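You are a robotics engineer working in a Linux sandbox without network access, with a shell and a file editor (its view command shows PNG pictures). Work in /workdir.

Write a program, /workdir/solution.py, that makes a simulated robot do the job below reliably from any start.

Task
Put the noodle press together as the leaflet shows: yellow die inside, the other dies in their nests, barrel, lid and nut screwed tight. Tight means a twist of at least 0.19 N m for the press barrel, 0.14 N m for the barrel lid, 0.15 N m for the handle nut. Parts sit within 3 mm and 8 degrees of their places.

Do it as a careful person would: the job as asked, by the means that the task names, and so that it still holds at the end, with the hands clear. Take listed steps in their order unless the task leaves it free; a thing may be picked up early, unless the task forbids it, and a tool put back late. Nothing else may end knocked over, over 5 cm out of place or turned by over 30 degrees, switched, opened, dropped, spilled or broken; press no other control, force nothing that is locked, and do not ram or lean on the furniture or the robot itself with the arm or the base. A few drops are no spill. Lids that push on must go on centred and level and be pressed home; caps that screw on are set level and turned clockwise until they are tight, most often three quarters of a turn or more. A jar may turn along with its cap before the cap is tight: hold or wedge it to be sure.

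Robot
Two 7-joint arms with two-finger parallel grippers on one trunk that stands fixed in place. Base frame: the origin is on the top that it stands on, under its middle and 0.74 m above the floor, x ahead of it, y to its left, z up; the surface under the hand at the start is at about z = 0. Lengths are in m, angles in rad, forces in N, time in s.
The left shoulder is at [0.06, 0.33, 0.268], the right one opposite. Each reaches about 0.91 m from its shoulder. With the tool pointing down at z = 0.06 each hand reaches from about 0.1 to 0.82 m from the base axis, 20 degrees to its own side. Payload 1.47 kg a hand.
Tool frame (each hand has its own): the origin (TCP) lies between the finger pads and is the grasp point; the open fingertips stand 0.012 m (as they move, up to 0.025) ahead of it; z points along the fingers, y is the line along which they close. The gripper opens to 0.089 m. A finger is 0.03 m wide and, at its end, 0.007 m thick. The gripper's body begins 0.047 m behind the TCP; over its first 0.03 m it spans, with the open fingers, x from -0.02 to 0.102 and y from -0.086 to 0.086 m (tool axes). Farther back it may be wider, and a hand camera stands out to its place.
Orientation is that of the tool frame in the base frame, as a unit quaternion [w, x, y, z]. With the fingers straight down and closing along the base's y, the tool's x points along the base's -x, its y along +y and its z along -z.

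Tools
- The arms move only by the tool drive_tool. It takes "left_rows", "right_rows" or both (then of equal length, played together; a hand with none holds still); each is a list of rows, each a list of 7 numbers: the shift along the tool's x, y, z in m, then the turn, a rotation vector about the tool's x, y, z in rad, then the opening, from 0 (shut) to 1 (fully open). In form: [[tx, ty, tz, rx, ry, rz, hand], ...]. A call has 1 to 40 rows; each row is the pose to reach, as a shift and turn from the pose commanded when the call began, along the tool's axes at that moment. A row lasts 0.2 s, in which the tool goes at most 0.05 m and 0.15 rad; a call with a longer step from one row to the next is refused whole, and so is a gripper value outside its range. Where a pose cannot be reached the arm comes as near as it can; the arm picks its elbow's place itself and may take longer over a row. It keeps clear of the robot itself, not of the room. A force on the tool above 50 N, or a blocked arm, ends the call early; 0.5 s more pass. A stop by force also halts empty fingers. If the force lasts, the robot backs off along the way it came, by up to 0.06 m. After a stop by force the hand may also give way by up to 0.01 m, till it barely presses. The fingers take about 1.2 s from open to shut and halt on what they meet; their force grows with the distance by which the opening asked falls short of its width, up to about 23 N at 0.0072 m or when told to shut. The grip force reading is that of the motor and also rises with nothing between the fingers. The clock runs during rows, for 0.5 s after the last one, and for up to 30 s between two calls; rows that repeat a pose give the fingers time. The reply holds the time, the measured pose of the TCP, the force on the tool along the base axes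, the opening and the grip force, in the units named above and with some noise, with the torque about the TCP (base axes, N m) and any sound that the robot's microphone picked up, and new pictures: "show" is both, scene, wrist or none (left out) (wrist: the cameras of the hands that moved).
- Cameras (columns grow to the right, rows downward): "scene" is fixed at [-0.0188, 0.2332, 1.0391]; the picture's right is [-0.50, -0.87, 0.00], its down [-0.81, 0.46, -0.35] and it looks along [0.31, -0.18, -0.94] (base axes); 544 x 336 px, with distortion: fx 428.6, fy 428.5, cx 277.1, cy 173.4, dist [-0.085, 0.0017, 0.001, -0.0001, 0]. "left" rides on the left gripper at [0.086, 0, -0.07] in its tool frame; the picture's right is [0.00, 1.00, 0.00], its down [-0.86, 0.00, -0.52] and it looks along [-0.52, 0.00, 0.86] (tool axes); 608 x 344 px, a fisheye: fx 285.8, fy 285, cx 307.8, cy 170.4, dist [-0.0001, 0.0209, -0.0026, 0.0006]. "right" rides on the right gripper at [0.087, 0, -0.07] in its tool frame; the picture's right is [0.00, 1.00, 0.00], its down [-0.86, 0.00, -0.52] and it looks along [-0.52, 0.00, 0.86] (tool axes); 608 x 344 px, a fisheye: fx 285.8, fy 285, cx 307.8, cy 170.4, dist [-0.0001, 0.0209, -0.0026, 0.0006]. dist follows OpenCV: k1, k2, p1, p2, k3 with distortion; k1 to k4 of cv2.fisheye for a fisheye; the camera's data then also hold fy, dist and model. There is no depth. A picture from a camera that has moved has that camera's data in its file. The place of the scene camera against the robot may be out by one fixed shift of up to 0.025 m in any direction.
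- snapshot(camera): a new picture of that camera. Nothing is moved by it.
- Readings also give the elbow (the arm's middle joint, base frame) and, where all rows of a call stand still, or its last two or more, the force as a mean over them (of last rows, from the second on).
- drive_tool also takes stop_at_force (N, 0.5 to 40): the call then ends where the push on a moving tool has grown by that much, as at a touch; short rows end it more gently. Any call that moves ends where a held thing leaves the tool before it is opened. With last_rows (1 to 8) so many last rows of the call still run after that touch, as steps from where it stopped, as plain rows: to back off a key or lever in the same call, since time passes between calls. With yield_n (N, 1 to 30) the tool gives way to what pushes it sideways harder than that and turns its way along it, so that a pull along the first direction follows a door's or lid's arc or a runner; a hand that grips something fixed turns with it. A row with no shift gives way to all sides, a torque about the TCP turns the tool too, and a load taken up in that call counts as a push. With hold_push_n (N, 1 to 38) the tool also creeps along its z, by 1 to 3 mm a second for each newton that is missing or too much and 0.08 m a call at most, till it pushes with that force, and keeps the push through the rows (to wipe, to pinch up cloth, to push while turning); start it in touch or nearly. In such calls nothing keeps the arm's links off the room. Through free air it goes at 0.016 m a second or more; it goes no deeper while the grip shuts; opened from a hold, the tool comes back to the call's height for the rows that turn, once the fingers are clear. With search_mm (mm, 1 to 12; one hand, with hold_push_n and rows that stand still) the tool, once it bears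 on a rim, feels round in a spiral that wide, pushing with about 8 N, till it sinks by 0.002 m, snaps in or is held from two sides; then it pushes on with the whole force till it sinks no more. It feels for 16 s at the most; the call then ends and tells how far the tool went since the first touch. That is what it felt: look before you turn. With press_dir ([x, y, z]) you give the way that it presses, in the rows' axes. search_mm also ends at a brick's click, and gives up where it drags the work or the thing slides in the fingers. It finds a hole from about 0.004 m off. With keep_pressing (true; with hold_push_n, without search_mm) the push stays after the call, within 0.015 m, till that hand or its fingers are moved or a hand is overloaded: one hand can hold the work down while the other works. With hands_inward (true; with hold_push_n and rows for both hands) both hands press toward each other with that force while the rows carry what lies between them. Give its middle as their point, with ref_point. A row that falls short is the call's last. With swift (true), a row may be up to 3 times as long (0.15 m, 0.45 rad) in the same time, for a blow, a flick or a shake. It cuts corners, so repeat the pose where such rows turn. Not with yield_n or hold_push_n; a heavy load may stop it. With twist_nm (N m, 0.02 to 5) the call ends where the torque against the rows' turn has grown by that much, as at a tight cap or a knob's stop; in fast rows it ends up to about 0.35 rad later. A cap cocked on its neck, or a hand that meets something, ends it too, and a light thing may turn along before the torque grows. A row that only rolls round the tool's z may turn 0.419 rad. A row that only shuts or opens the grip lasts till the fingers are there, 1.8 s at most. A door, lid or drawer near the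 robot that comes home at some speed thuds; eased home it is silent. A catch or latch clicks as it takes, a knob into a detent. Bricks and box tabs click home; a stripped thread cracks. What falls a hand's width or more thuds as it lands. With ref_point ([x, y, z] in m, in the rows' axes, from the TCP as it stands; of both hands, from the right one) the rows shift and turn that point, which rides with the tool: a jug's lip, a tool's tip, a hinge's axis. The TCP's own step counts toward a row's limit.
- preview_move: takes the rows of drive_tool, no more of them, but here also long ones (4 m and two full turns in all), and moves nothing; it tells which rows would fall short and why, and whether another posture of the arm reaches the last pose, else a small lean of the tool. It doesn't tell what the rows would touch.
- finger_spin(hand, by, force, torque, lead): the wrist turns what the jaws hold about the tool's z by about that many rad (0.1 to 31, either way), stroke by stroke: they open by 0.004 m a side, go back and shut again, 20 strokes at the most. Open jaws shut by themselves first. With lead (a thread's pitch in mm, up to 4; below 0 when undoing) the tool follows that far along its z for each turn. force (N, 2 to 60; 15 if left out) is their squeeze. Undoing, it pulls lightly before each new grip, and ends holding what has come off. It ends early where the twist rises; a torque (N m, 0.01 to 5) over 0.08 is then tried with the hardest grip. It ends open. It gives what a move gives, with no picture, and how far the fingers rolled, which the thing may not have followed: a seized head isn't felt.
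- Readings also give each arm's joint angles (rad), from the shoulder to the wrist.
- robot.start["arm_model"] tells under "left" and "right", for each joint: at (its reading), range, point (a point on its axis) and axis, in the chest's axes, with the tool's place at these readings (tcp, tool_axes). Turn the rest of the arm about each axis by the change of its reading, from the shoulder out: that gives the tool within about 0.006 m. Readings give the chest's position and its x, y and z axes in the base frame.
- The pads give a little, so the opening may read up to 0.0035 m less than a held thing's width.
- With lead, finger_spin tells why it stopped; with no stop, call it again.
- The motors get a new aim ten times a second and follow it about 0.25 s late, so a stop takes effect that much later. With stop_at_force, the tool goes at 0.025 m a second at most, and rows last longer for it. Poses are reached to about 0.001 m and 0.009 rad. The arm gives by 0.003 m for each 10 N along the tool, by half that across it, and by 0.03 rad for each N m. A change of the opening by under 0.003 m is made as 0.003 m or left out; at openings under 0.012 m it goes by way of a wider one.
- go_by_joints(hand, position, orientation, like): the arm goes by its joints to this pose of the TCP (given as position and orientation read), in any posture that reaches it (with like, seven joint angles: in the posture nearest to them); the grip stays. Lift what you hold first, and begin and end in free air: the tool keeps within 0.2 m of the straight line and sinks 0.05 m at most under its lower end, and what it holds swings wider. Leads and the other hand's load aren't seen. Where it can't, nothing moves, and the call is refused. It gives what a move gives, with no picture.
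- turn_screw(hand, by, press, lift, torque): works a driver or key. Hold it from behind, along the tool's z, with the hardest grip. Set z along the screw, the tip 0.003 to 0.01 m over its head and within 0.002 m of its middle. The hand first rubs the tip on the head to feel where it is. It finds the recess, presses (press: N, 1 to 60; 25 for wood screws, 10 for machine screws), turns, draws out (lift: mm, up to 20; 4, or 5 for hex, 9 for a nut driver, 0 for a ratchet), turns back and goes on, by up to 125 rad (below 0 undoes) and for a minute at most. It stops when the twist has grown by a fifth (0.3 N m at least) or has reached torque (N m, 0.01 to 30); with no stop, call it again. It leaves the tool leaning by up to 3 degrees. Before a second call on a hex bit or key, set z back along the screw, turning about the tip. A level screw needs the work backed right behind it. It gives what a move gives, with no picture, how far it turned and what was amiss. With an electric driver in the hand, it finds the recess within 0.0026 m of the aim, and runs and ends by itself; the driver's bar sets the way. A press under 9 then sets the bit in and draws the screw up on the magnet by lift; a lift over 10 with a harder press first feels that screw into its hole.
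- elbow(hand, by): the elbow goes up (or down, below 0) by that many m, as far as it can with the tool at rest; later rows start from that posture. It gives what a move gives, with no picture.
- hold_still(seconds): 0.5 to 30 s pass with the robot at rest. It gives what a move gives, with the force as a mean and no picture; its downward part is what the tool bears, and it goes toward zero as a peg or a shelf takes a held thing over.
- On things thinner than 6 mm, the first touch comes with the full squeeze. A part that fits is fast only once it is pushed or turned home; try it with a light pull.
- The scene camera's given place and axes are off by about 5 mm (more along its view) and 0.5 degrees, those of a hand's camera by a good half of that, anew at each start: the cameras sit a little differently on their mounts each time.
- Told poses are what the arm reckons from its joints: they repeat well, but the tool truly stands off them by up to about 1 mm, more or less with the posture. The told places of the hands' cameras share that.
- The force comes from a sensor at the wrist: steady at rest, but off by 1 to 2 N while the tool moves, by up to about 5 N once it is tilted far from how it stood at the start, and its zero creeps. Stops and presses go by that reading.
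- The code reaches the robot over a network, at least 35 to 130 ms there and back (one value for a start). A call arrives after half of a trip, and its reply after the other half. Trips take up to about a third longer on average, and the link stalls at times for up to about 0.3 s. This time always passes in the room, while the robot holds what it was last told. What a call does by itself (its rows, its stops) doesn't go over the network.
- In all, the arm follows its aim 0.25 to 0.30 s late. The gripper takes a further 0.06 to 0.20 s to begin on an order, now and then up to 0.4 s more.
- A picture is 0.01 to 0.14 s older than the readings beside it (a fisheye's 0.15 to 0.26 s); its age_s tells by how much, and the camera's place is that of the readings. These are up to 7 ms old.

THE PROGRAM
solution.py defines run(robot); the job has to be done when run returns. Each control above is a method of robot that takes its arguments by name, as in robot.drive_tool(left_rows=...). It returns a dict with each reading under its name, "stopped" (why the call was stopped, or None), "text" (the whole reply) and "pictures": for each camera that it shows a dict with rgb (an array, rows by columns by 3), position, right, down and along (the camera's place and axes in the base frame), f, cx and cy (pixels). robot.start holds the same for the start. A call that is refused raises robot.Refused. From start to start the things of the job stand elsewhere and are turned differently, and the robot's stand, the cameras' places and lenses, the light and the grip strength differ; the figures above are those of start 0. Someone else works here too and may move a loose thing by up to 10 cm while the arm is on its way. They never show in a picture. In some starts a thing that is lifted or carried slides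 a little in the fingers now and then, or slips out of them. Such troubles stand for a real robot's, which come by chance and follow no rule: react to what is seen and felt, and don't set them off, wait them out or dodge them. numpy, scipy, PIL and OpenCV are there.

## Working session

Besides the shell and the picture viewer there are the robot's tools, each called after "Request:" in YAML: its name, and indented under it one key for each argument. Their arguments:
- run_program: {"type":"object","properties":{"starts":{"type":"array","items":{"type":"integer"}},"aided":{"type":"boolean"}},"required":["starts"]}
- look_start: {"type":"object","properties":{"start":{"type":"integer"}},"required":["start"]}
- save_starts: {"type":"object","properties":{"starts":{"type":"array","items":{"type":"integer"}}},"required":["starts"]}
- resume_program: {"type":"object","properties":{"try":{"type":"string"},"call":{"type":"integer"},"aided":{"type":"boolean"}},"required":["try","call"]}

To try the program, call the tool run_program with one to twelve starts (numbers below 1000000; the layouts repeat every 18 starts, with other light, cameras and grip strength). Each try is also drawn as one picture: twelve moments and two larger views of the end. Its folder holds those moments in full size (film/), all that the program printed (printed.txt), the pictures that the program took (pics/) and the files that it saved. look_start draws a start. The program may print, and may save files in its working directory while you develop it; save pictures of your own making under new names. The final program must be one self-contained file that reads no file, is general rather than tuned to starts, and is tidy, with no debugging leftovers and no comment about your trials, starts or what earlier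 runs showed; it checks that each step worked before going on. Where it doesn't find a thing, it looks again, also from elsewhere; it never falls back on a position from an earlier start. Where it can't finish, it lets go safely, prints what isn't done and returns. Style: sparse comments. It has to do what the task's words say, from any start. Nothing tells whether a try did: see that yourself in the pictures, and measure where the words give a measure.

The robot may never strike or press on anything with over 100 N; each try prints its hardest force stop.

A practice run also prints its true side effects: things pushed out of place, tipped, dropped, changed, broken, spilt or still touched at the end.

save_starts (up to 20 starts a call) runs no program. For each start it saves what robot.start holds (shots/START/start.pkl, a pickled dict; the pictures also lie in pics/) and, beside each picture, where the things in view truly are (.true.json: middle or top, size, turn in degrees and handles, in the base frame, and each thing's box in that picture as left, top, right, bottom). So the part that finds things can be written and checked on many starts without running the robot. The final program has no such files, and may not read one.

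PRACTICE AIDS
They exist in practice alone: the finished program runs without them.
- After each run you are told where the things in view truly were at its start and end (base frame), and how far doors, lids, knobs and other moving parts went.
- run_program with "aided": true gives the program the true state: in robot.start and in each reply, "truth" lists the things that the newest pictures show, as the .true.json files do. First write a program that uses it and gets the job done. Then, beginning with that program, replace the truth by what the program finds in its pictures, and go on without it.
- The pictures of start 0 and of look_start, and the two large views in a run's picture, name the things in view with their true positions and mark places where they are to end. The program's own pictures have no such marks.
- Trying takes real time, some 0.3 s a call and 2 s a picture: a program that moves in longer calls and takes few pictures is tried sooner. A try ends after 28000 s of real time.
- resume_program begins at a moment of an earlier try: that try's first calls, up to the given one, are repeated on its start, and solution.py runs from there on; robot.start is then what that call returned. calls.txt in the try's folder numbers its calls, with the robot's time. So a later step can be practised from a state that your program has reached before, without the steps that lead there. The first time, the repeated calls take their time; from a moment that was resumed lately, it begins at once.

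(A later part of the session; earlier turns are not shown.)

```bash
cd /workdir && cat src/a_geom.py src/b_arm.py
```

```text
"""Put the noodle press together with two arms, guided by the hand cameras and by touch."""
import itertools

import cv2
import numpy as np
from scipy.optimize import linear_sum_assignment
from scipy.sparse.csgraph import dijkstra
from scipy.spatial import Delaunay
from scipy.spatial.transform import Rotation

PI = np.pi
HANDS = ("left", "right")


class Trouble(Exception):
    """A step did not work."""


# ---------------------------------------------------------------- poses (4 x 4 matrices)

def pose(x=0.0, y=0.0, z=0.0, yaw=0.0, pitch=0.0, roll=0.0):
    T = np.eye(4)
    T[:3, :3] = Rotation.from_euler("ZYX", [yaw, pitch, roll]).as_matrix()
    T[:3, 3] = x, y, z
    return T


def from_vector(v):
    T = np.eye(4)
    T[:3, :3] = Rotation.from_rotvec(v[3:]).as_matrix()
    T[:3, 3] = v[:3]
    return T


def to_vector(T):
    return np.r_[T[:3, 3], Rotation.from_matrix(T[:3, :3]).as_rotvec()]


def inverse(T):
    return np.linalg.inv(T)


def carry(T, points):
    return points @ np.swapaxes(T[..., :3, :3], -1, -2) + T[..., None, :3, 3]


def shifted(T, shift):
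    T = T.copy()
    T[..., :3, 3] += shift
    return T


def raised(T, height):
    return shifted(T, (0, 0, height))


def downward(point, heading, lean=0.0):
    """Tool pointing down with its camera looking along `heading`; lean tips the fingers back."""
    return pose(*point, heading) @ np.diag([-1.0, 1, -1, 1]) @ pose(pitch=lean)


def yaw_of(T):
    return np.arctan2(T[1, 0], T[0, 0])


def tilt_of(T):
    return np.arccos(np.clip(T[2, 2], -1, 1))


def wrap(angle, period=2 * PI):
    return (angle + period / 2) % period - period / 2


def aligned(T, like, period):
    """T turned about its own z by whole periods (with 0, freely), as near as it gets to `like`."""
    turn = yaw_of(inverse(T) @ like)
    return T @ pose(yaw=turn - wrap(turn, period) if period else turn)


def norm(v):
    return np.sqrt((np.asarray(v) ** 2).sum(-1))


def turns(count):
    return np.arange(count) * 2 * PI / count


# ---------------------------------------------------------------- shapes

class Solid:
    """A box, or with a radius a cylinder or tube about its z."""

    def __init__(self, frame, half, radius=0.0, bore=0.0):
        self.frame, self.half, self.radius, self.bore = frame, np.array(half), radius, bore

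    def moved(self, T):
        return Solid(T @ self.frame, self.half, self.radius, self.bore)

    def corners(self):
        ring = np.c_[np.cos(turns(16)), np.sin(turns(16))].round(9)
        rim = self.radius * ring + np.sign(ring) * self.half[:2]
        return carry(self.frame, np.array([(x, y, side * self.half[2]) for x, y in rim for side in (-1, 1)]))

    def balls(self, spacing=0.014):
        """Spheres (x, y, z, r) that fill the solid."""
        half = self.half + (self.radius, self.radius, 0)
        r = half.min()
        counts = np.ceil(2 * (half - r) / max(spacing, r) - 1e-6).astype(int) + 1
        grid = np.array(list(itertools.product(*map(np.linspace, r - half, half - r, counts))))
        if self.radius:
            grid[:, :2] *= np.minimum(1, (self.radius - r) / (norm(grid[:, :2]) + 1e-9))[:, None]
        return np.c_[carry(self.frame, grid), np.full(len(grid), r)]


def box(x, y, z):
    """From (low, high) along each axis, in mm; a lone number stands for plus and minus."""
    low, high = np.array([(-a, a) if np.isscalar(a) else a for a in (x, y, z)]).T / 1000
    return Solid(pose(*(low + high) / 2), (high - low) / 2)


def disc(radius, low, high, bore=0.0, x=0.0, y=0.0):
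    """In mm."""
    return Solid(pose(x / 1000, y / 1000, (low + high) / 2000), (0, 0, (high - low) / 2000), radius / 1000, bore / 1000)


def placed(shape, T):
    return [solid.moved(T) for solid in shape]


def hull_of(shape):
    return np.vstack([np.zeros(3)] + [solid.corners() for solid in shape])


def balls_of(shape):
    return np.vstack([solid.balls() for solid in shape])


def distance(solids, points):
    """From each point to the nearest solid; below zero inside one."""
    flat = points.reshape(-1, 3)
    nearest = np.full(len(flat), np.inf)
    for solid in solids:
        out = np.abs((flat - solid.frame[:3, 3]) @ solid.frame[:3, :3]) - solid.half
        side = np.hypot(out[:, 0], out[:, 1]) - solid.radius if solid.radius else out[:, :2].max(1)
        gap = np.hypot(np.maximum(side, 0), np.maximum(out[:, 2], 0)) + np.minimum(np.maximum(side, out[:, 2]), 0)
        nearest = np.minimum(nearest, gap)
    return nearest.reshape(points.shape[:-1])


# Each thing has its origin in the middle of its foot, and z up as it stands in the press.
DIES = ("green die", "orange die", "blue die", "yellow die")
RING_Y, NEST_Y, NEST_PITCH = 37.0, -48.0, 65.5
BOARD = pose(0, -0.095, 0, roll=np.radians(62))
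SHAPES = {
    "stand": [box(101.8, 84.8, (0, 10)), disc(41, 69.3, 70, 25.6, y=RING_Y)]
    + [box(x, (RING_Y - 11.2, RING_Y + 11.2), (69.3, 70)) for x in ((-72.4, -39), (39, 72.4))]
    + [disc(7.5, 10, 69.3, x=x, y=RING_Y) for x in (-62, 62)]
    + [disc(2.5, 70, 78.7, x=x, y=RING_Y + y) for x in (-36, 36) for y in (-11, 11)],
    **{name: [disc(25.5, 0.8, 8.2)] for name in DIES},
    "holder": [disc(29.45, 6.5, 29.7, 26.55), disc(25, 0, 8, 19.5)] + [box(x, 6, (6.5, 13)) for x in ((-40, -29), (29, 40))],
    "rest": [box(35.5, 35.5, (0, 2))] + [box(x, 35, (2, 14)) for x in ((-14, -8.2), (8.2, 14))],
    "gasket": [disc(25.7, 0.5, 4.5, 22.8)],
    "barrel": [disc(25.5, 0, 10.5), disc(27.4, 10.5, 43.3), disc(25.5, 43.3, 69.5), disc(25.5, 69.5, 80), disc(22.5, 0, 80)],
    "plunger": [disc(22.2, 0.5, 9.7), disc(6, 9.7, 104.3), box(4, 4, (104.3, 121)), disc(3, 121, 131.5)],
    "lid": [disc(29.1, 0.4, 17.5, 26.3), disc(28.6, 14, 17.9, 6.3)],
    "buffer ring": [disc(13.95, 1, 11, 6.5)],
    "handle": [box(59.8, 12, (0, 16)), box(4.5, 4.5, (16, 16.01))],
    "nut": [disc(12.6, 0.7, 16.3)],
    "leaflet": placed([box(210, (0, 297), (-1, 0))], BOARD),
}
BEHIND_LEAFLET = [box(3000, (97, 3000), (-800, 2000)), box(210, (-90, 97), (0, 8)), box(210, (-45, 97), (0, 90)),
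                  box(210, (0, 97), (0, 175))]


# ---------------------------------------------------------------- the robot's body

MAX_WIDTH = 0.0888


def reach_of_tips(width):
    """How far the fingertips stand ahead of the TCP; they swing on 55 mm links."""
    return np.sqrt(0.055 ** 2 - (width / 2 - 0.0089) ** 2) - 0.03


def finger_shape(width):
    w, t = 500 * width, 1000 * reach_of_tips(width)
    one = [box(15, (w, w + 7), (t - 11, t)), box(15, (w, w + 12.5), (t - 42, t - 11)),
           box(12, (w - 2, w + 24), (t - 62, t - 42))]
    return one + placed(one, pose(yaw=PI))


def hand_balls(width):
    """Spheres (x, y, z, r) in the tool frame, with the room that they are to keep."""
    fingers = balls_of(finger_shape(width)) + (0, 0, 0, 0.001)
    knuckle = 0.044 + 0.4 * width, -0.042 - 0.3 * width
    body = [(0, side * knuckle[0], knuckle[1], 0.014) for side in (-1, 1)]
    body += [(0, y, z, r) for y in (-0.03, 0, 0.03) for z, r in ((-0.068, 0.03), (-0.1, 0.036), (-0.135, 0.04))]
    body += [(0, 0, -0.175, 0.046), (-0.04, 0, -0.102, 0.032), (0.06, 0, -0.108, 0.014), (0.093, 0, -0.083, 0.027)]
    return np.vstack([fingers, body])


MAST = np.array([(0, 0, 0.02, 0.055)] + [(x, 0, 0.092, 0.035) for x in (-0.09, -0.045, 0, 0.045)]
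                + [(0.02 - z / 4, 0, z, 0.032) for z in np.arange(0.13, 1.0, 0.04)])


def rodrigues(axis, angle):
    K = np.cross(np.eye(3), axis)
    return np.eye(3) + np.sin(angle)[:, None, None] * K + (1 - np.cos(angle))[:, None, None] * (K @ K)


class Arm:
    """Kinematics of one arm; postures come in batches, a row each."""

    def __init__(self, model, chest):
        self.zero = np.array(model["at"])
        self.low, self.high = np.array(model["range"]).T
        self.points = np.array(model["point"]) + chest
        self.axes = np.array(model["axis"]) / norm(model["axis"])[:, None]
        self.tool = pose(*np.array(model["tcp"]) + chest)
        self.tool[:3, :3] = Rotation.from_matrix(np.array(model["tool_axes"]).T).as_matrix()
        self.base, self.roll_sense = self.points[0, :2], np.sign(self.axes[6] @ self.tool[:3, 2])
        self.random = np.random.default_rng(0)
        self.column = np.array([(*self.base, z, 0.05) for z in np.arange(0.04, 0.25, 0.03)] + [(*self.base, -0.015, 0.07)])

    def forward(self, q):
        """Tool poses, and a point on and the direction of each joint's axis."""
        R, t = np.tile(np.eye(3), (len(q), 1, 1)), np.zeros((len(q), 3))
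        points, axes = [], []
        for point, axis, angle in zip(self.points, self.axes, (q - self.zero).T):
            points.append(R @ point + t)
            axes.append(R @ axis)
            R = R @ rodrigues(axis, angle)
            t = points[-1] - R @ point
        T = np.tile(np.eye(4), (len(q), 1, 1))
        T[:, :3, :3], T[:, :3, 3] = R, t
        return T @ self.tool, np.stack(points, 1), np.stack(axes, 1)

    def follow(self, goals, q, steps=4):
        """Postures for the goal poses by the least joint motion, and whether they get there."""
        for step in range(steps + 1):
            T, points, axes = self.forward(q)
            shift = goals[:, :3, 3] - T[:, :3, 3]
            turn = Rotation.from_matrix(goals[:, :3, :3] @ T[:, :3, :3].transpose(0, 2, 1)).as_rotvec()
            if step == steps:
                return q, (norm(shift) < 3e-4) & (norm(turn) < 2e-3)
            J = np.concatenate([np.cross(axes, T[:, None, :3, 3] - points), 0.3 * axes], 2)
            error = np.c_[shift, 0.3 * turn][..., None]
            change = (J @ np.linalg.solve(J.transpose(0, 2, 1) @ J + 1e-4 * np.eye(6), error))[..., 0]
            q = q + change / np.maximum(1, np.abs(change).max(1, keepdims=True) / 0.5)

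    def postures(self, goals, tries=1):
        """`tries` postures for each goal, the plainest first, and whether they reach it."""
        goals = np.repeat(goals, tries, 0)
        number = np.arange(len(goals)) % tries
        wrist = goals[:, :2, 3] - 0.2 * goals[:, :2, 2] - self.base
        span = np.clip(norm(wrist), 0.2, 0.65)
        azimuth = np.arctan2(wrist[:, 1], wrist[:, 0]) * self.axes[0, 2]
        swing, zero = 0.6 * ((number + 1) // 2) * (-1) ** number, 0 * span
        q = np.c_[azimuth + swing, 2.5 * span - 0.9, -swing, 3.3 - 3 * span, zero, zero + 0.8, zero]
        q[number > 4] = self.random.uniform(self.low, self.high, q[number > 4].shape)
        x_axis = (goals[:, None, :3, 0] @ self.forward(q)[0][:, :3, :3])[:, 0]
        q[:, 6] += np.arctan2(x_axis[:, 1], x_axis[:, 0]) * self.roll_sense
        for _ in range(8):
            q[:, 1::2] = np.clip(q[:, 1::2], self.low[1::2] + 0.2, self.high[1::2] - 0.2)
            q, there = self.follow(goals, q)
        q[:, ::2] = wrap(q[:, ::2])
        return q, there

    def folded(self, bearings, radius, height, roll):
        """Postures with the tool pointing down at this distance from the base, and the last joint at `roll`."""
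        q = self.postures(np.array([pose(*self.base, height, a) @ downward((radius, 0, 0), 0) for a in bearings]))[0]
        q[:, 6] = roll
        return q

    def waypoints(self, ends, count):
        """Postures to pass between two ends: straight over them, or about `count` at random and some folded ones."""
        ways = self.random.uniform((-0.7, -0.7, 1), (0.7, 0.7, 1), (count // 15, 3)) if count else np.array([(0, 0, 1)])
        q, found = np.repeat(ends, len(ways), 0), []
        tools = self.forward(q)[0]
        for height in np.arange(0.05, 0.36, 0.08 if count else 0.05):
            q, there = self.follow(shifted(tools, height * np.tile(ways, (2, 1))), q, 8)
            found.append(q[there])
        if count:
            points = self.random.uniform((0.1, -0.35, 0.2), (0.5, 0.35, 0.5), (count, 3)) + (0, self.base[1], 0)
            q, there = self.postures(np.array([downward(p, 0) for p in points]), 3)
            q[:, 6] = self.random.uniform(-2.9, 2.9, len(q))
            found += [q[there]] + [self.folded(turns(10) + self.random.random(), 0.15, 0.46, roll) for roll in (-2.4, 2.4)]
        q = np.vstack(found)
        return q[self.slack(q) > 0.06]

    def slack(self, q):
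        return np.minimum(q - self.low, self.high - q).min(-1)

    def balls(self, q, load):
        """Spheres of the upper arm, of the forearm, and of the wrist with `load` (tool frame)."""
        T, P, A = self.forward(q)
        shoulder, top, elbow, wrist, flange = P[:, 1], P[:, 2], P[:, 3], P[:, 4], P[:, 6]
        root = wrist - A[:, 4] * ((wrist - elbow) * A[:, 4]).sum(1, keepdims=True)
        head = flange - A[:, 6] * ((flange - wrist) * A[:, 6]).sum(1, keepdims=True)

        def chain(a, b, count, radius):
            return np.stack([np.c_[a + (b - a) * k, np.full(len(q), radius)] for k in np.linspace(0, 1, count)], 1)

        def across(centre, axis, half, radius):
            return chain(centre - half * axis, centre + half * axis, 3, radius)

        upper = [across(shoulder + k * (top - shoulder), A[:, 1], 0.065, 0.052) for k in (0, 0.2, 0.4)]
        upper += [chain(shoulder + 0.6 * (top - shoulder), top, 3, 0.056)]
        fore = [across(elbow, A[:, 3], 0.05, 0.052), across(root, A[:, 3], 0.04, 0.052), chain(root, wrist, 8, 0.054)]
        hand = [across(wrist, A[:, 5], 0.035, 0.05), chain(head, head + 0.03 * T[:, :3, 2], 2, 0.048),
                np.dstack([carry(T, load[:, :3]), np.tile(load[:, 3], (len(q), 1))])]
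        return [np.concatenate(part, 1) for part in (upper, fore, hand)]


def ball_gap(a, b):
    """The least gap between two sets of spheres, for each posture."""
    square = (a[..., :3] ** 2).sum(-1)[..., None] + (b[..., :3] ** 2).sum(-1)[..., None, :]
    span = np.sqrt(np.maximum(square - 2 * a[..., :3] @ np.swapaxes(b[..., :3], -1, -2), 0))
    return (span - a[..., 3, None] - b[..., None, :, 3]).min((-1, -2))
```

```bash
cd /workdir && cat src/c_vision.py src/c_wfind.py
```

```text
# ---------------------------------------------------------------- seeing

FAR = 5.0
WOOD = np.float32([1.21, 1, 0.71])
TO_TONE = np.float32([[1 / 3, 1, 0], [1 / 3, -1, 1], [1 / 3, 0, -1]])


def sample(image, uv):
    flat = np.asarray(uv, np.float32).reshape(-1, 2)
    grid = np.resize(flat, (len(flat) // 1024 + 1, 1024, 2))
    values = cv2.remap(image, grid, None, cv2.INTER_LINEAR, borderMode=cv2.BORDER_CONSTANT)
    return values.reshape(grid.size // 2, -1)[:len(flat)].reshape(uv.shape[:-1] + image.shape[2:])


def edge_field(image, floor):
    """Direction of the colour edges as a doubled angle, of length near 1 where they stand above `floor`."""
    gx, gy = (cv2.Sobel(image, cv2.CV_32F, k, 1 - k, scale=1 / 8) for k in (1, 0))
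    xx, yy, xy = (cv2.GaussianBlur((a * b).sum(2), (0, 0), 0.8) for a, b in ((gx, gx), (gy, gy), (gx, gy)))
    return np.dstack([xx - yy, 2 * xy]) / (xx + yy + np.float32(floor) ** 2)[..., None]


def balanced(image, mask):
    """The picture, divided by the colour that the table has in it."""
    pixels = image[mask][::7] + 1
    tint = WOOD * np.median(pixels)
    for _ in range(2):
        like = norm((np.log(pixels / tint) @ TO_TONE)[:, 1:]) < 0.13
        if like.sum() > 500:
            tint = np.median(pixels[like], 0)
    return image / tint


class View:
    """A picture of a hand's fisheye camera. `mount` corrects the camera's told pose; its views share it."""

    def __init__(self, picture, mount, tool, width, robot_balls):
        self.mount, self.told = mount, pose(*picture["position"])
        self.told[:3, :3] = np.array([picture["right"], picture["down"], picture["along"]]).T
        self.focal, self.centre = np.array([picture["f"], picture["fy"]]), np.array([picture["cx"], picture["cy"]])
        self.bend = np.r_[picture["dist"][::-1], 1]
        image = cv2.GaussianBlur(np.asarray(picture["rgb"], np.float32), (0, 0), 0.6)
        self.range = self.unhidden(image.shape[:2], tool, width, robot_balls)
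        self.image = balanced(image, self.range == FAR)
        grain = norm(np.diff(self.image, axis=0))[self.range[1:] == FAR]
        self.floor = max(2.2 * np.median(grain), 0.02)

    @property
    def frame(self):
        return self.told @ self.mount

    @property
    def eye(self):
        return self.frame[:3, 3]

    def project(self, points):
        local = (points - self.eye) @ self.frame[:3, :3]
        side = np.hypot(local[..., 0], local[..., 1]) + 1e-12
        angle = np.minimum(np.arctan2(side, local[..., 2]), 1.7)
        return local[..., :2] * (angle * np.polyval(self.bend, angle ** 2) / side)[..., None] * self.focal + self.centre

    def unhidden(self, size, tool, width, robot_balls):
        """How far each pixel sees before the lens's rim or the robot is in the way."""
        free = np.full(size, FAR, np.float32)
        for ball in robot_balls[np.argsort(-norm(robot_balls[:, :3] - self.eye))]:
            ray = ball[:3] - self.eye
            if ray @ self.frame[:3, 2] > 0.3 * norm(ray) > 0.4 * ball[3]:
                a = np.cross(ray, (0.01, 0.02, 1))
                a, b = a / norm(a), np.cross(ray, a) / norm(ray) / norm(a)
                rim = ball[:3] + ball[3] * (np.outer(np.cos(turns(16)), a) + np.outer(np.sin(turns(16)), b))
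                cv2.fillPoly(free, [self.project(rim).astype(np.int32)], float(norm(ray)))
        margin = 0.001 if self.mount[:3, 3].any() else 0.004
        link = box(12, (500 * width - 4, 500 * width + 55), (-62, 1000 * reach_of_tips(width) - 55))
        for solid in placed(finger_shape(width) + [link, link.moved(pose(yaw=PI))], tool):
            corners = Solid(solid.frame, solid.half + margin).corners()
            cv2.fillConvexPoly(free, cv2.convexHull(self.project(corners).astype(np.int32)), 0)
        free[:3] = free[-3:] = free[:, :3] = free[:, -3:] = 0
        return free * cv2.circle(np.zeros(size, np.uint8), self.centre.astype(int), int(1.06 * self.focal[0]), 1, -1)

    def sees(self, points):
        return sample(self.range, np.round(self.project(points))) > norm(points - self.eye)


def hidden(solids, points, eye, skin=3e-4):
    """Whether a solid lies between each point and the eye."""
    covered = np.zeros(len(points), bool)
    for solid in solids:
        start = (points - solid.frame[:3, 3]) @ solid.frame[:3, :3]
        ray = (eye - points) @ solid.frame[:3, :3] + 1e-12

        def circle(radius):
            square = (ray[:, :2] ** 2).sum(1)
            middle = -(start[:, :2] * ray[:, :2]).sum(1) / square
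            half = np.sqrt(np.maximum(middle ** 2 - ((start[:, :2] ** 2).sum(1) - radius ** 2) / square, 0))
            return middle - half, middle + half

        bounds = np.sort([(sign * (solid.half - skin) - start) / ray for sign in (-1, 1)], 0)
        if solid.radius:
            bounds[:, :, 0] = bounds[:, :, 1] = circle(solid.radius - skin)
        enter, leave = np.maximum(bounds[0].max(1), 0), np.minimum(bounds[1].min(1), 1)
        if solid.bore:
            inner = circle(solid.bore + skin)
            leave = np.where((inner[0] <= enter) & (leave <= inner[1]), -1, leave)
        covered |= enter < leave
    return covered


def outline(solids, eye, angle):
    """Points and directions along the edges and silhouettes that the eye can see, about `angle` apart."""
    points, directions = [], []
    for solid in solids:
        half, lines, arcs = solid.half, [], []
        spacing = angle * norm(solid.frame[:3, 3] - eye)
        if solid.radius:
            local = carry(inverse(solid.frame), eye[None])[0]
            graze = np.arccos(min(solid.radius / (norm(local[:2]) + 1e-9), 1))
            facing = np.arctan2(local[1], local[0])
            for side in facing + np.array([-graze, graze] if graze else []):
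                lines.append((solid.radius * np.array([np.cos(side), np.sin(side), 0]), 2))
            for radius, z in itertools.product({solid.radius, solid.bore} - {0}, (-half[2], half[2])):
                a = facing + turns(int(2 * PI * radius / spacing) + 4)
                arcs.append((np.c_[radius * np.cos(a), radius * np.sin(a), z + 0 * a], np.c_[-np.sin(a), np.cos(a), 0 * a]))
        else:
            lines = [(np.roll((0, a, b), k) * half, k) for k in range(3) for a in (-1, 1) for b in (-1, 1)]
        for middle, k in lines:
            count = round(2 * half[k] / spacing)
            along = ((np.arange(count) + 0.5) / max(count, 1) * 2 - 1) * half[k]
            arcs.append((middle + np.outer(along, np.eye(3)[k]), np.tile(np.eye(3)[k], (count, 1))))
        points += [carry(solid.frame, p) for p, _ in arcs]
        directions += [d @ solid.frame[:3, :3].T for _, d in arcs]
    points, directions = np.vstack(points), np.vstack(directions)
    seen = ~hidden(solids, points, eye)
    return points[seen], directions[seen]


def trace(view, solids, blockers, pixels=3.0):
    """The visible outline: its points, and their places and normals in the picture."""
    points, directions = outline(solids, view.eye, pixels / view.focal[0])
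    seen = view.sees(points) & ~hidden(blockers, points, view.eye)
    points, directions = points[seen], directions[seen]
    uv = view.project(points)
    tangent = view.project(points + 1e-4 * directions) - uv
    return points, uv, tangent[:, ::-1] * (1, -1) / (norm(tangent)[:, None] + 1e-12)


def levers(view, shape, T, blockers, axes):
    """Places and normals of the outline, and how far it moves along them with a step of the shape or of the camera."""
    points, uv, normals = trace(view, placed(shape, T), blockers)
    pull = np.stack([((view.project(points + 1e-5 * axis) - uv) * normals).sum(1) for axis in np.eye(3)], 1) / 1e-5
    R = view.frame[:3, :3]
    return uv, normals, np.c_[pull @ axes, np.cross(points - T[:3, 3], pull) @ axes, -pull @ R, np.cross(view.eye - points, pull) @ R]


def stepped(T, step, axes):
    return shifted(from_vector(np.r_[0, 0, 0, axes @ step[3:6]]) @ shifted(T, -T[:3, 3]), T[:3, 3] + axes @ step[:3])


def edges_along(view, uv, normals, reach):
    """At every half pixel along each normal: the offset, the slope of the colour, and up to 1 where an edge lies."""
    offsets = np.arange(-2 * reach - 3, 2 * reach + 4) / 2
    along = normals[:, ::-1] * (1, -1)
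    profile = sum(sample(view.image, (uv + k * along)[:, None] + offsets[:, None] * normals[:, None]) for k in (-1, 0, 1)) / 3
    slope = norm(profile[:, 2:] - profile[:, :-2])
    before, here, after = slope[:, :-2], slope[:, 1:-1], slope[:, 2:]
    fine = np.clip(0.25 * (after - before) / np.maximum(2 * here - before - after, 1e-9), -0.25, 0.25)
    return offsets[2:-2] + fine, here, here ** 2 / (here ** 2 + (2 * view.floor) ** 2) * ((here >= before) & (here > after))


def fit(shape, T, views, leeway, blockers=(), axes=np.eye(3), reaches=(3, 2, 1.5), mount=None):
    """Move a shape onto the edges near it in the views; gives its pose and the share of its outline that shows as edges.
    `leeway` is the likely error of its shift and turn along `axes`. Given the views' `mount`, that is corrected too."""
    spread = np.r_[leeway, (0,) * 6 if mount is None else (0.003,) * 3 + (0.006,) * 3] + 1e-9
    total, support = np.zeros(12), 0.0
    for reach in reaches:
        rows = []
        for view in views:
            uv, normals, J = levers(view, shape, T, blockers, axes)
            offsets, slope, edges = edges_along(view, uv, normals, reach)
            best = np.arange(len(uv)), (edges * slope ** 0.25 * np.exp(-(offsets / reach) ** 2)).argmax(1)
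            rows.append((J, offsets[best], edges[best]))
        J, offset, weight = map(np.concatenate, zip(*rows))
        if len(J) < 10:
            return T, 0.0
        step = np.zeros(12)
        for scale in np.linspace(0.7, 0.3, 5) * reach:
            trust = weight / (1 + ((offset - J @ step) / scale) ** 2) ** 2 / 4
            step = np.linalg.solve((J.T * trust) @ J + np.diag(spread ** -2.0), J.T @ (trust * offset) - total / spread ** 2)
        support = np.mean(weight * np.exp(-0.5 * (offset - J @ step) ** 2 / 0.8 ** 2))
        total += step
        T = stepped(T, step, axes)
        if mount is not None:
            mount[:] = mount @ from_vector(step[6:])
    return T, support


SCATTER = np.random.default_rng(0).normal(size=(3000, 6)) * np.linspace(0.2, 1.4, 3000)[:, None]


def hunt(shape, T, views, leeway, blockers, axes, count):
    """The `count` poses, among many within the leeway, that put most of the outline onto edges."""
    steps, hits, moves = SCATTER * leeway, [], []
    for view in views:
        uv, normals, J = levers(view, shape, T, blockers, axes)
        if len(uv):
            edges = cv2.GaussianBlur(np.float32(edges_along(view, uv, normals, 30)[2]), (0, 1), 2)
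            moves.append(np.float32(J[:, :6] @ steps.T))
            hits.append(np.take_along_axis(edges, np.clip(2 * moves[-1] + 61.5, 0, 122).astype(int), 1))
    if not hits:
        return [T]
    merit, moves, poses = np.vstack(hits).mean(0), np.vstack(moves)[::5], []
    for _ in range(count):
        best = merit.argmax()
        poses.append(stepped(T, steps[best], axes))
        merit[np.mean((moves - moves[:, best, None]) ** 2, 0) < 4] = 0
    return poses


def best_fit(shape, guesses, views, leeway, blockers=(), axes=np.eye(3)):
    """Like fit, from the best of the poses round the guesses. The turn about z, which few edges may tell, has a hunt of its own."""
    starts = [start for T in guesses for start in hunt(shape, T, views, leeway, blockers, axes, 1 + 3 // len(guesses))]
    fits = [fit(shape, T, views, leeway, blockers, axes, (3, 2)) for T in starts]
    T = max(fits, key=lambda result: result[1])[0]
    T = hunt(shape, T, views, np.r_[np.zeros(5), leeway[5]], blockers, axes, 1)[0]
    return fit(shape, T, views, leeway, blockers, axes, (2, 1.5))


# ---------------------------------------------------------------- finding things

CELL = 0.0025
ON_TABLE = (0.004, 0.004, 0, 0, 0, 0.1)
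ANY_WAY = np.array([0.005, 0.005, 0.006, 0.2, 0.2, 0.15])

# The log of brightness, red / green and green / blue against the table's, each with its spread.
STEEL = (0, 0.7), (-0.13, 0.08), (-0.22, 0.11)
TONES = {
    "table": ((0, 0.6), (0, 0.07), (0, 0.1)),
    "leaflet": ((0.3, 0.5), (-0.12, 0.1), (-0.2, 0.1)),
    "stand": ((-0.6, 0.6), (0.62, 0.25), (-0.18, 0.15)),
    "green die": ((-0.3, 0.6), (-0.6, 0.25), (0.2, 0.25)),
    "orange die": ((-0.25, 0.6), (0.41, 0.13), (0.4, 0.25)),
    "blue die": ((-0.25, 0.6), (-0.53, 0.2), (-0.7, 0.2)),
    "yellow die": ((-0.15, 0.6), (0.05, 0.12), (0.85, 0.4)),
    "gasket": ((-0.8, 0.6), (0.6, 0.22), (0.03, 0.13)),
    "holder": STEEL, "barrel": STEEL, "plunger": STEEL, "lid": STEEL,
    "buffer ring": ((-1.2, 0.4), (-0.07, 0.1), (-0.14, 0.14)),
    "handle": ((-0.33, 0.4), (0.14, 0.07), (0.14, 0.1)),
    "nut": ((-0.9, 0.4), (-0.12, 0.1), (-0.2, 0.13)),
}


def likeness(image, name):
    middle, spread = np.float32(TONES[name]).T
    return np.exp((np.log((image + 0.1) / 1.1) @ TO_TONE - middle) ** 2 @ (-0.5 / spread ** 2))


def tint(name, T, views, blockers):
    """The share of a thing's outline that has its colour beside it."""
    shares = [np.zeros(5)]
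    for view in views:
        _, uv, normals = trace(view, placed(SHAPES[name], T), blockers)
        shares.append(likeness(sample(view.image, uv[:, None] + normals[:, None] * [[-1.5], [1.5]]), name).max(1))
    return np.concatenate(shares).mean()


def flip(name):
    """The turn that puts a thing upside down in its own place."""
    return pose(z=hull_of(SHAPES[name])[:, 2].max(), roll=PI)


def middle_of(name, T):
    return (T + T @ flip(name))[:3, 3] / 2


def heights_of(name, T):
    return carry(T, hull_of(SHAPES[name]))[:, 2]


def grounded(name, T, point=(0, 0)):
    """T, shifted to touch the table with the thing's middle over a point."""
    return shifted(T, np.r_[point[:2] - middle_of(name, T)[:2], -heights_of(name, T).min()])


def settled(name, T, point=(0, 0)):
    """Like grounded, with the thing tipped the short way to stand or lie level."""
    axis = np.cross(T[:3, 2], (0, 0, 1))
    return grounded(name, from_vector(np.r_[0, 0, 0, axis / (norm(axis) + 1e-9) * wrap(tilt_of(T), PI / 2)]) @ T, point)


def lying(name, roll=PI / 2):
    return grounded(name, pose(roll=roll))


class Look:
    """How a thing that lies at `rest` shows from above. Its section at `height` repeats after a turn of `period`;
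    `variants` are poses that only its whole outline tells apart. `usual` is the score of a plain sighting."""

    def __init__(self, name, height, usual=1.0, period=0.0, variants=(np.eye(4),), rest=np.eye(4), section=None):
        self.name, self.usual, self.height, self.variants, self.rest = name, usual, height, variants, rest
        self.shape = placed(SHAPES[name], rest)
        inside, outside = section or (self.shape, [])
        reach = norm(balls_of(inside + outside)[:, :2]).max() + 0.012 if period else 0.03
        self.yaws = -np.arange(0, period, 0.002 / reach + 0.025) if period else [0.0]
        count = 3 * int(max(reach, 0.03) / CELL) + 16
        steps = np.arange(-count, count + 1) * CELL / 3
        points = np.dstack(np.meshgrid(steps, steps, height - 0.004)).reshape(-1, 3)
        mask, around = (np.float32(hidden(solids, points, np.array([0, 0, 50.0]))).reshape(len(steps), -1)
                        for solids in (inside, outside))
        if not outside:
            around = cv2.dilate(mask, cv2.getStructuringElement(cv2.MORPH_ELLIPSE, (25, 25))) - mask
        self.masks = np.dstack([mask, around])

    def templates(self, yaw):
        size = len(self.masks)
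        turned = cv2.warpAffine(self.masks, cv2.getRotationMatrix2D((size // 2,) * 2, -np.degrees(yaw), 1), (size, size))
        inside, around = cv2.resize(turned, (size // 3,) * 2, interpolation=cv2.INTER_AREA).transpose(2, 0, 1)
        edges = edge_field(np.dstack([inside] * 3), 0.5)
        return inside / inside.sum() - around / around.sum(), edges / norm(edges).sum()


LEAFLET_FOOT = [box(210, (-95, -65), (0, 1))], [box(210, (-110, -95), (0, 1))] + [box(x, (-100, -65), (0, 1)) for x in ((-300, -215), (215, 300))]
EITHER_WAY = pose(), pose(yaw=PI)
LOOKS = [
    Look("leaflet", 0, 0.4, PI, section=LEAFLET_FOOT),
    Look("stand", 0.01, 0.27, PI, EITHER_WAY),
    *(Look(name, 0.01, 0.4) for name in DIES),
    Look("gasket", 0.018, 0.25, rest=pose(z=0.014)),
    Look("plunger", 0.01, 0.42),
    Look("buffer ring", 0.01, 0.42),
    Look("nut", 0.018, 0.55),
    Look("lid", 0.018, 0.45),
    Look("holder", 0.03, 0.28, variants=[pose(yaw=a) for a in turns(16)[:8]]),
    Look("barrel", 0.03, 0.3, PI, EITHER_WAY, lying("barrel")),
    Look("handle", 0.018, 0.35, PI),
]
FALLEN_LOOKS = [
    Look("gasket", 0.005),
    Look("barrel", 0.08, section=([disc(26, 0, 80, 22)], [])),
    Look("plunger", 0.014, period=2 * PI, rest=lying("plunger", np.radians(99))),
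    *(Look(name, lying(name)[2, 3], period=PI, variants=EITHER_WAY, rest=lying(name))
      for name in (*DIES, "holder", "lid", "buffer ring", "handle", "nut")),
]


def sharpness(view, points):
    """How much of the picture a level patch at each point takes."""
    ray = view.eye - points
    return view.sees(points) * np.maximum(ray[..., 2], 0) / norm(ray) ** 3


def best_views(views, point, count=4):
    around = point + 0.02 * np.array([(1, 0, 0), (0, 1, 0), (-1, 0, 0), (0, -1, 0), (0, 0, 0)])
    merits = np.array([sharpness(view, around).mean() for view in views])
    return [views[k] for k in np.argsort(-merits)[:count] if merits[k] > 0.2 * merits.max()]


def printed(T, views):
    """Near 1 where the views agree on print in the plane of a leaflet at T."""
    face = carry(T @ BOARD, np.dstack(np.meshgrid(np.arange(-0.2, 0.2, 0.004), np.arange(0.01, 0.29, 0.004), 0.0)))
    marks = []
    for view in views:
        grey = sample(view.image, view.project(face)).mean(2)
        mark = cv2.GaussianBlur(grey, (0, 0), 1.5) - cv2.GaussianBlur(grey, (0, 0), 5)
        marks.append(mark * cv2.erode(np.uint8(view.sees(face)), np.ones((9, 9))))
    return np.clip(np.mean(np.sum(marks, 0) ** 2 - np.sum(np.square(marks), 0)) / 0.03, 0, 1)


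def right_way_up(name, T, views):
    """Whether holes show in the face where T has them: the top of a die, the foot of the nut.
    A part with two like faces is taken to have its top up."""
    if name not in (*DIES, "nut"):
        return T[2, 2] > 0 or name not in ("gasket", "buffer ring", "handle")
    steps = np.arange(-0.6, 0.6, 0.0005 / SHAPES[name][0].radius) * SHAPES[name][0].radius
    votes = 0
    for (face, holed), view in itertools.product(((T, name == "nut"), (T @ flip(name), name != "nut")), views):
        points, ray = carry(face, np.dstack(np.meshgrid(steps, steps, 0.0))), face[:3, 3] - view.eye
        if ray @ face[:3, 2] > 0.3 * norm(ray) and view.sees(points).all():
            grey = np.log(sample(view.image, view.project(points)).mean(2) + 0.05)
            darkness = np.percentile(cv2.morphologyEx(grey, cv2.MORPH_BLACKHAT, np.ones((17, 17))), 92)
            votes += np.clip(darkness - 0.11, -0.05, 0.05) * (1 if holed else -1)
    return votes >= 0


def free_fit(name, T, views, blockers):
    """A score for a part that lies near T in any attitude, either way up, and its pose."""
    half, found = pose(z=flip(name)[2, 3] / 2), []
    for over in (pose(), pose(roll=PI))[:1 + (name in ("holder", "barrel", "lid"))]:
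        middle = T @ half @ over
        for scale in (1, 0.5):
            middle, support = best_fit(placed(SHAPES[name], inverse(half)), [middle], views, scale * ANY_WAY, blockers)
        seen = middle @ inverse(half)
        core = carry(seen, balls_of(SHAPES[name])[:, :3])
        apart = np.mean(np.minimum(distance(blockers, core), core[:, 2]) > -0.001)
        found.append((support * np.sqrt(tint(name, seen, views, blockers)) * apart ** 2, seen))
    return max(found, key=lambda result: result[0])


class Plan:
    """The views, laid onto level planes round a centre."""

    def __init__(self, views, centre, half):
        self.views, self.height, self.layer = views, None, None
        self.grid = np.dstack(np.meshgrid(*(np.arange(c - h, c + h, CELL) for c, h in zip(centre, half)), 0.0))

    def lay(self, height, names):
        """At this height: how well each place is seen, how like each named thing it is, and its edges."""
        points, total, edges, likenesses = self.grid + (0, 0, height), 0.1, 0, dict.fromkeys(names, 0)
        for view in self.views:
            merit = cv2.erode(np.float32(sharpness(view, points)), np.ones((3, 3)))
            image = sample(view.image, view.project(points))
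            total += merit
            edges += merit[..., None] * edge_field(image, view.floor * np.sqrt(merit + 1) * CELL * view.focal[0])
            for name in likenesses:
                likenesses[name] += merit * likeness(image, name)
        return 1 - 0.1 / total, {name: like / total for name, like in likenesses.items()}, edges / total[..., None]

    def proposals(self, look, layer, base=0.0):
        """Rows of merit, how well the colour stands out, yaw, x, y and z, and the share of table round it; the best first."""
        seen, likenesses, edges = layer
        best = np.full((3,) + seen.shape, -1.0, np.float32)
        for yaw in look.yaws:
            patch, rim = look.templates(yaw)
            colour, *lines = (cv2.filter2D(image, -1, template, borderType=cv2.BORDER_CONSTANT) for image, template
                              in ((likenesses[look.name], patch), (edges[..., 0], rim[..., 0]), (edges[..., 1], rim[..., 1])))
            merit = colour + sum(lines)
            better = merit > best[0]
            best[0][better], best[1][better], best[2][better] = merit[better], colour[better], yaw
        window = (len(look.masks) // 3 + 12,) * 2
        table = cv2.blur(likenesses["table"], window) / (cv2.blur(seen, window) + 1e-6)
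        peaks = (best[0] == cv2.dilate(best[0], np.ones((13, 13)))) & (best[1] > 0.04)
        found = np.c_[best[:, peaks].T, self.grid[peaks] + (0, 0, base), table[peaks]]
        return found[np.argsort(-found[:, 0])]

    def find(self, names, taken):
        """The poses of those of the named things that plainly lie on the table as laid out; no two share a place."""
        places, best = [], {}
        looks = sorted((look for look in LOOKS if look.name in names), key=lambda look: look.height)
        for height, group in itertools.groupby(looks, lambda look: look.height):
            group = list(group)
            layer = self.lay(height, ["table"] + [look.name for look in group])
            for look in group:
                found = self.proposals(look, layer)
                free = (distance(taken, found[:, 3:6] + (0, 0, 0.005)) > 0.008) & ((found[:, 6] > 0.33) | (look.name == "leaflet"))
                for _, colour, yaw, x, y, _, _ in found[free][:4]:
                    views = best_views(self.views, np.array([x, y, height]))
                    if not views:
                        continue
                    T, support = best_fit(look.shape, [pose(x, y, 0, yaw) @ variant for variant in look.variants], views, ON_TABLE, taken)
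                    if look.name == "leaflet":
                        support *= printed(T, self.views)
                    places.append(T[:3, 3])
                    key = names.index(look.name), np.argmax(norm(places - T[:3, 3]) < 0.035)
                    sighting = support * np.sqrt(colour) / look.usual, T @ look.rest
                    best[key] = max(sighting, best.get(key, sighting), key=lambda s: s[0])
        scores = np.zeros((len(names), len(places)))
        for key, (score, _) in best.items():
            scores[key] = score * (score > 0.55)
        return {names[i]: best[i, j][1] for i, j in zip(*linear_sum_assignment(-scores)) if scores[i, j]}

    def fallen(self, name, bearers, bounds, bases):
        """Scored poses of a part that may lie in any way, on the table or on the solids `bearers` at the heights `bases`."""
        guesses, found, taken = [], [], bearers + bounds
        for look, base in itertools.product([look for look in LOOKS + FALLEN_LOOKS if look.name == name], bases):
            rows = self.proposals(look, self.lay(base + look.height, ["table", name]), base)
            borne = distance(bearers, rows[:, 3:6]) < 0.035 if base else True
            clear = distance(taken, rows[:, 3:6] + (0, 0, look.height + 0.004)) > 0.002
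            guesses += [(merit, pose(x, y, z, yaw), look) for merit, _, yaw, x, y, z, _ in rows[borne & clear][:2]]
        for _, T, look in sorted(guesses, key=lambda guess: -guess[0])[:8]:
            views = best_views(self.views, T[:3, 3] + (0, 0, look.height))
            if views:
                T = best_fit(look.shape, [T @ variant for variant in look.variants], views, ON_TABLE, taken)[0]
                score, T = free_fit(name, T @ look.rest, views, taken)
                hull = carry(T, hull_of(SHAPES[name]))
                if np.minimum(distance(bearers, hull), hull[:, 2]).min() < 0.012 and distance(bounds, hull).min() > -0.004:
                    found.append((score, T))
        return sorted(found, key=lambda result: -result[0])
```

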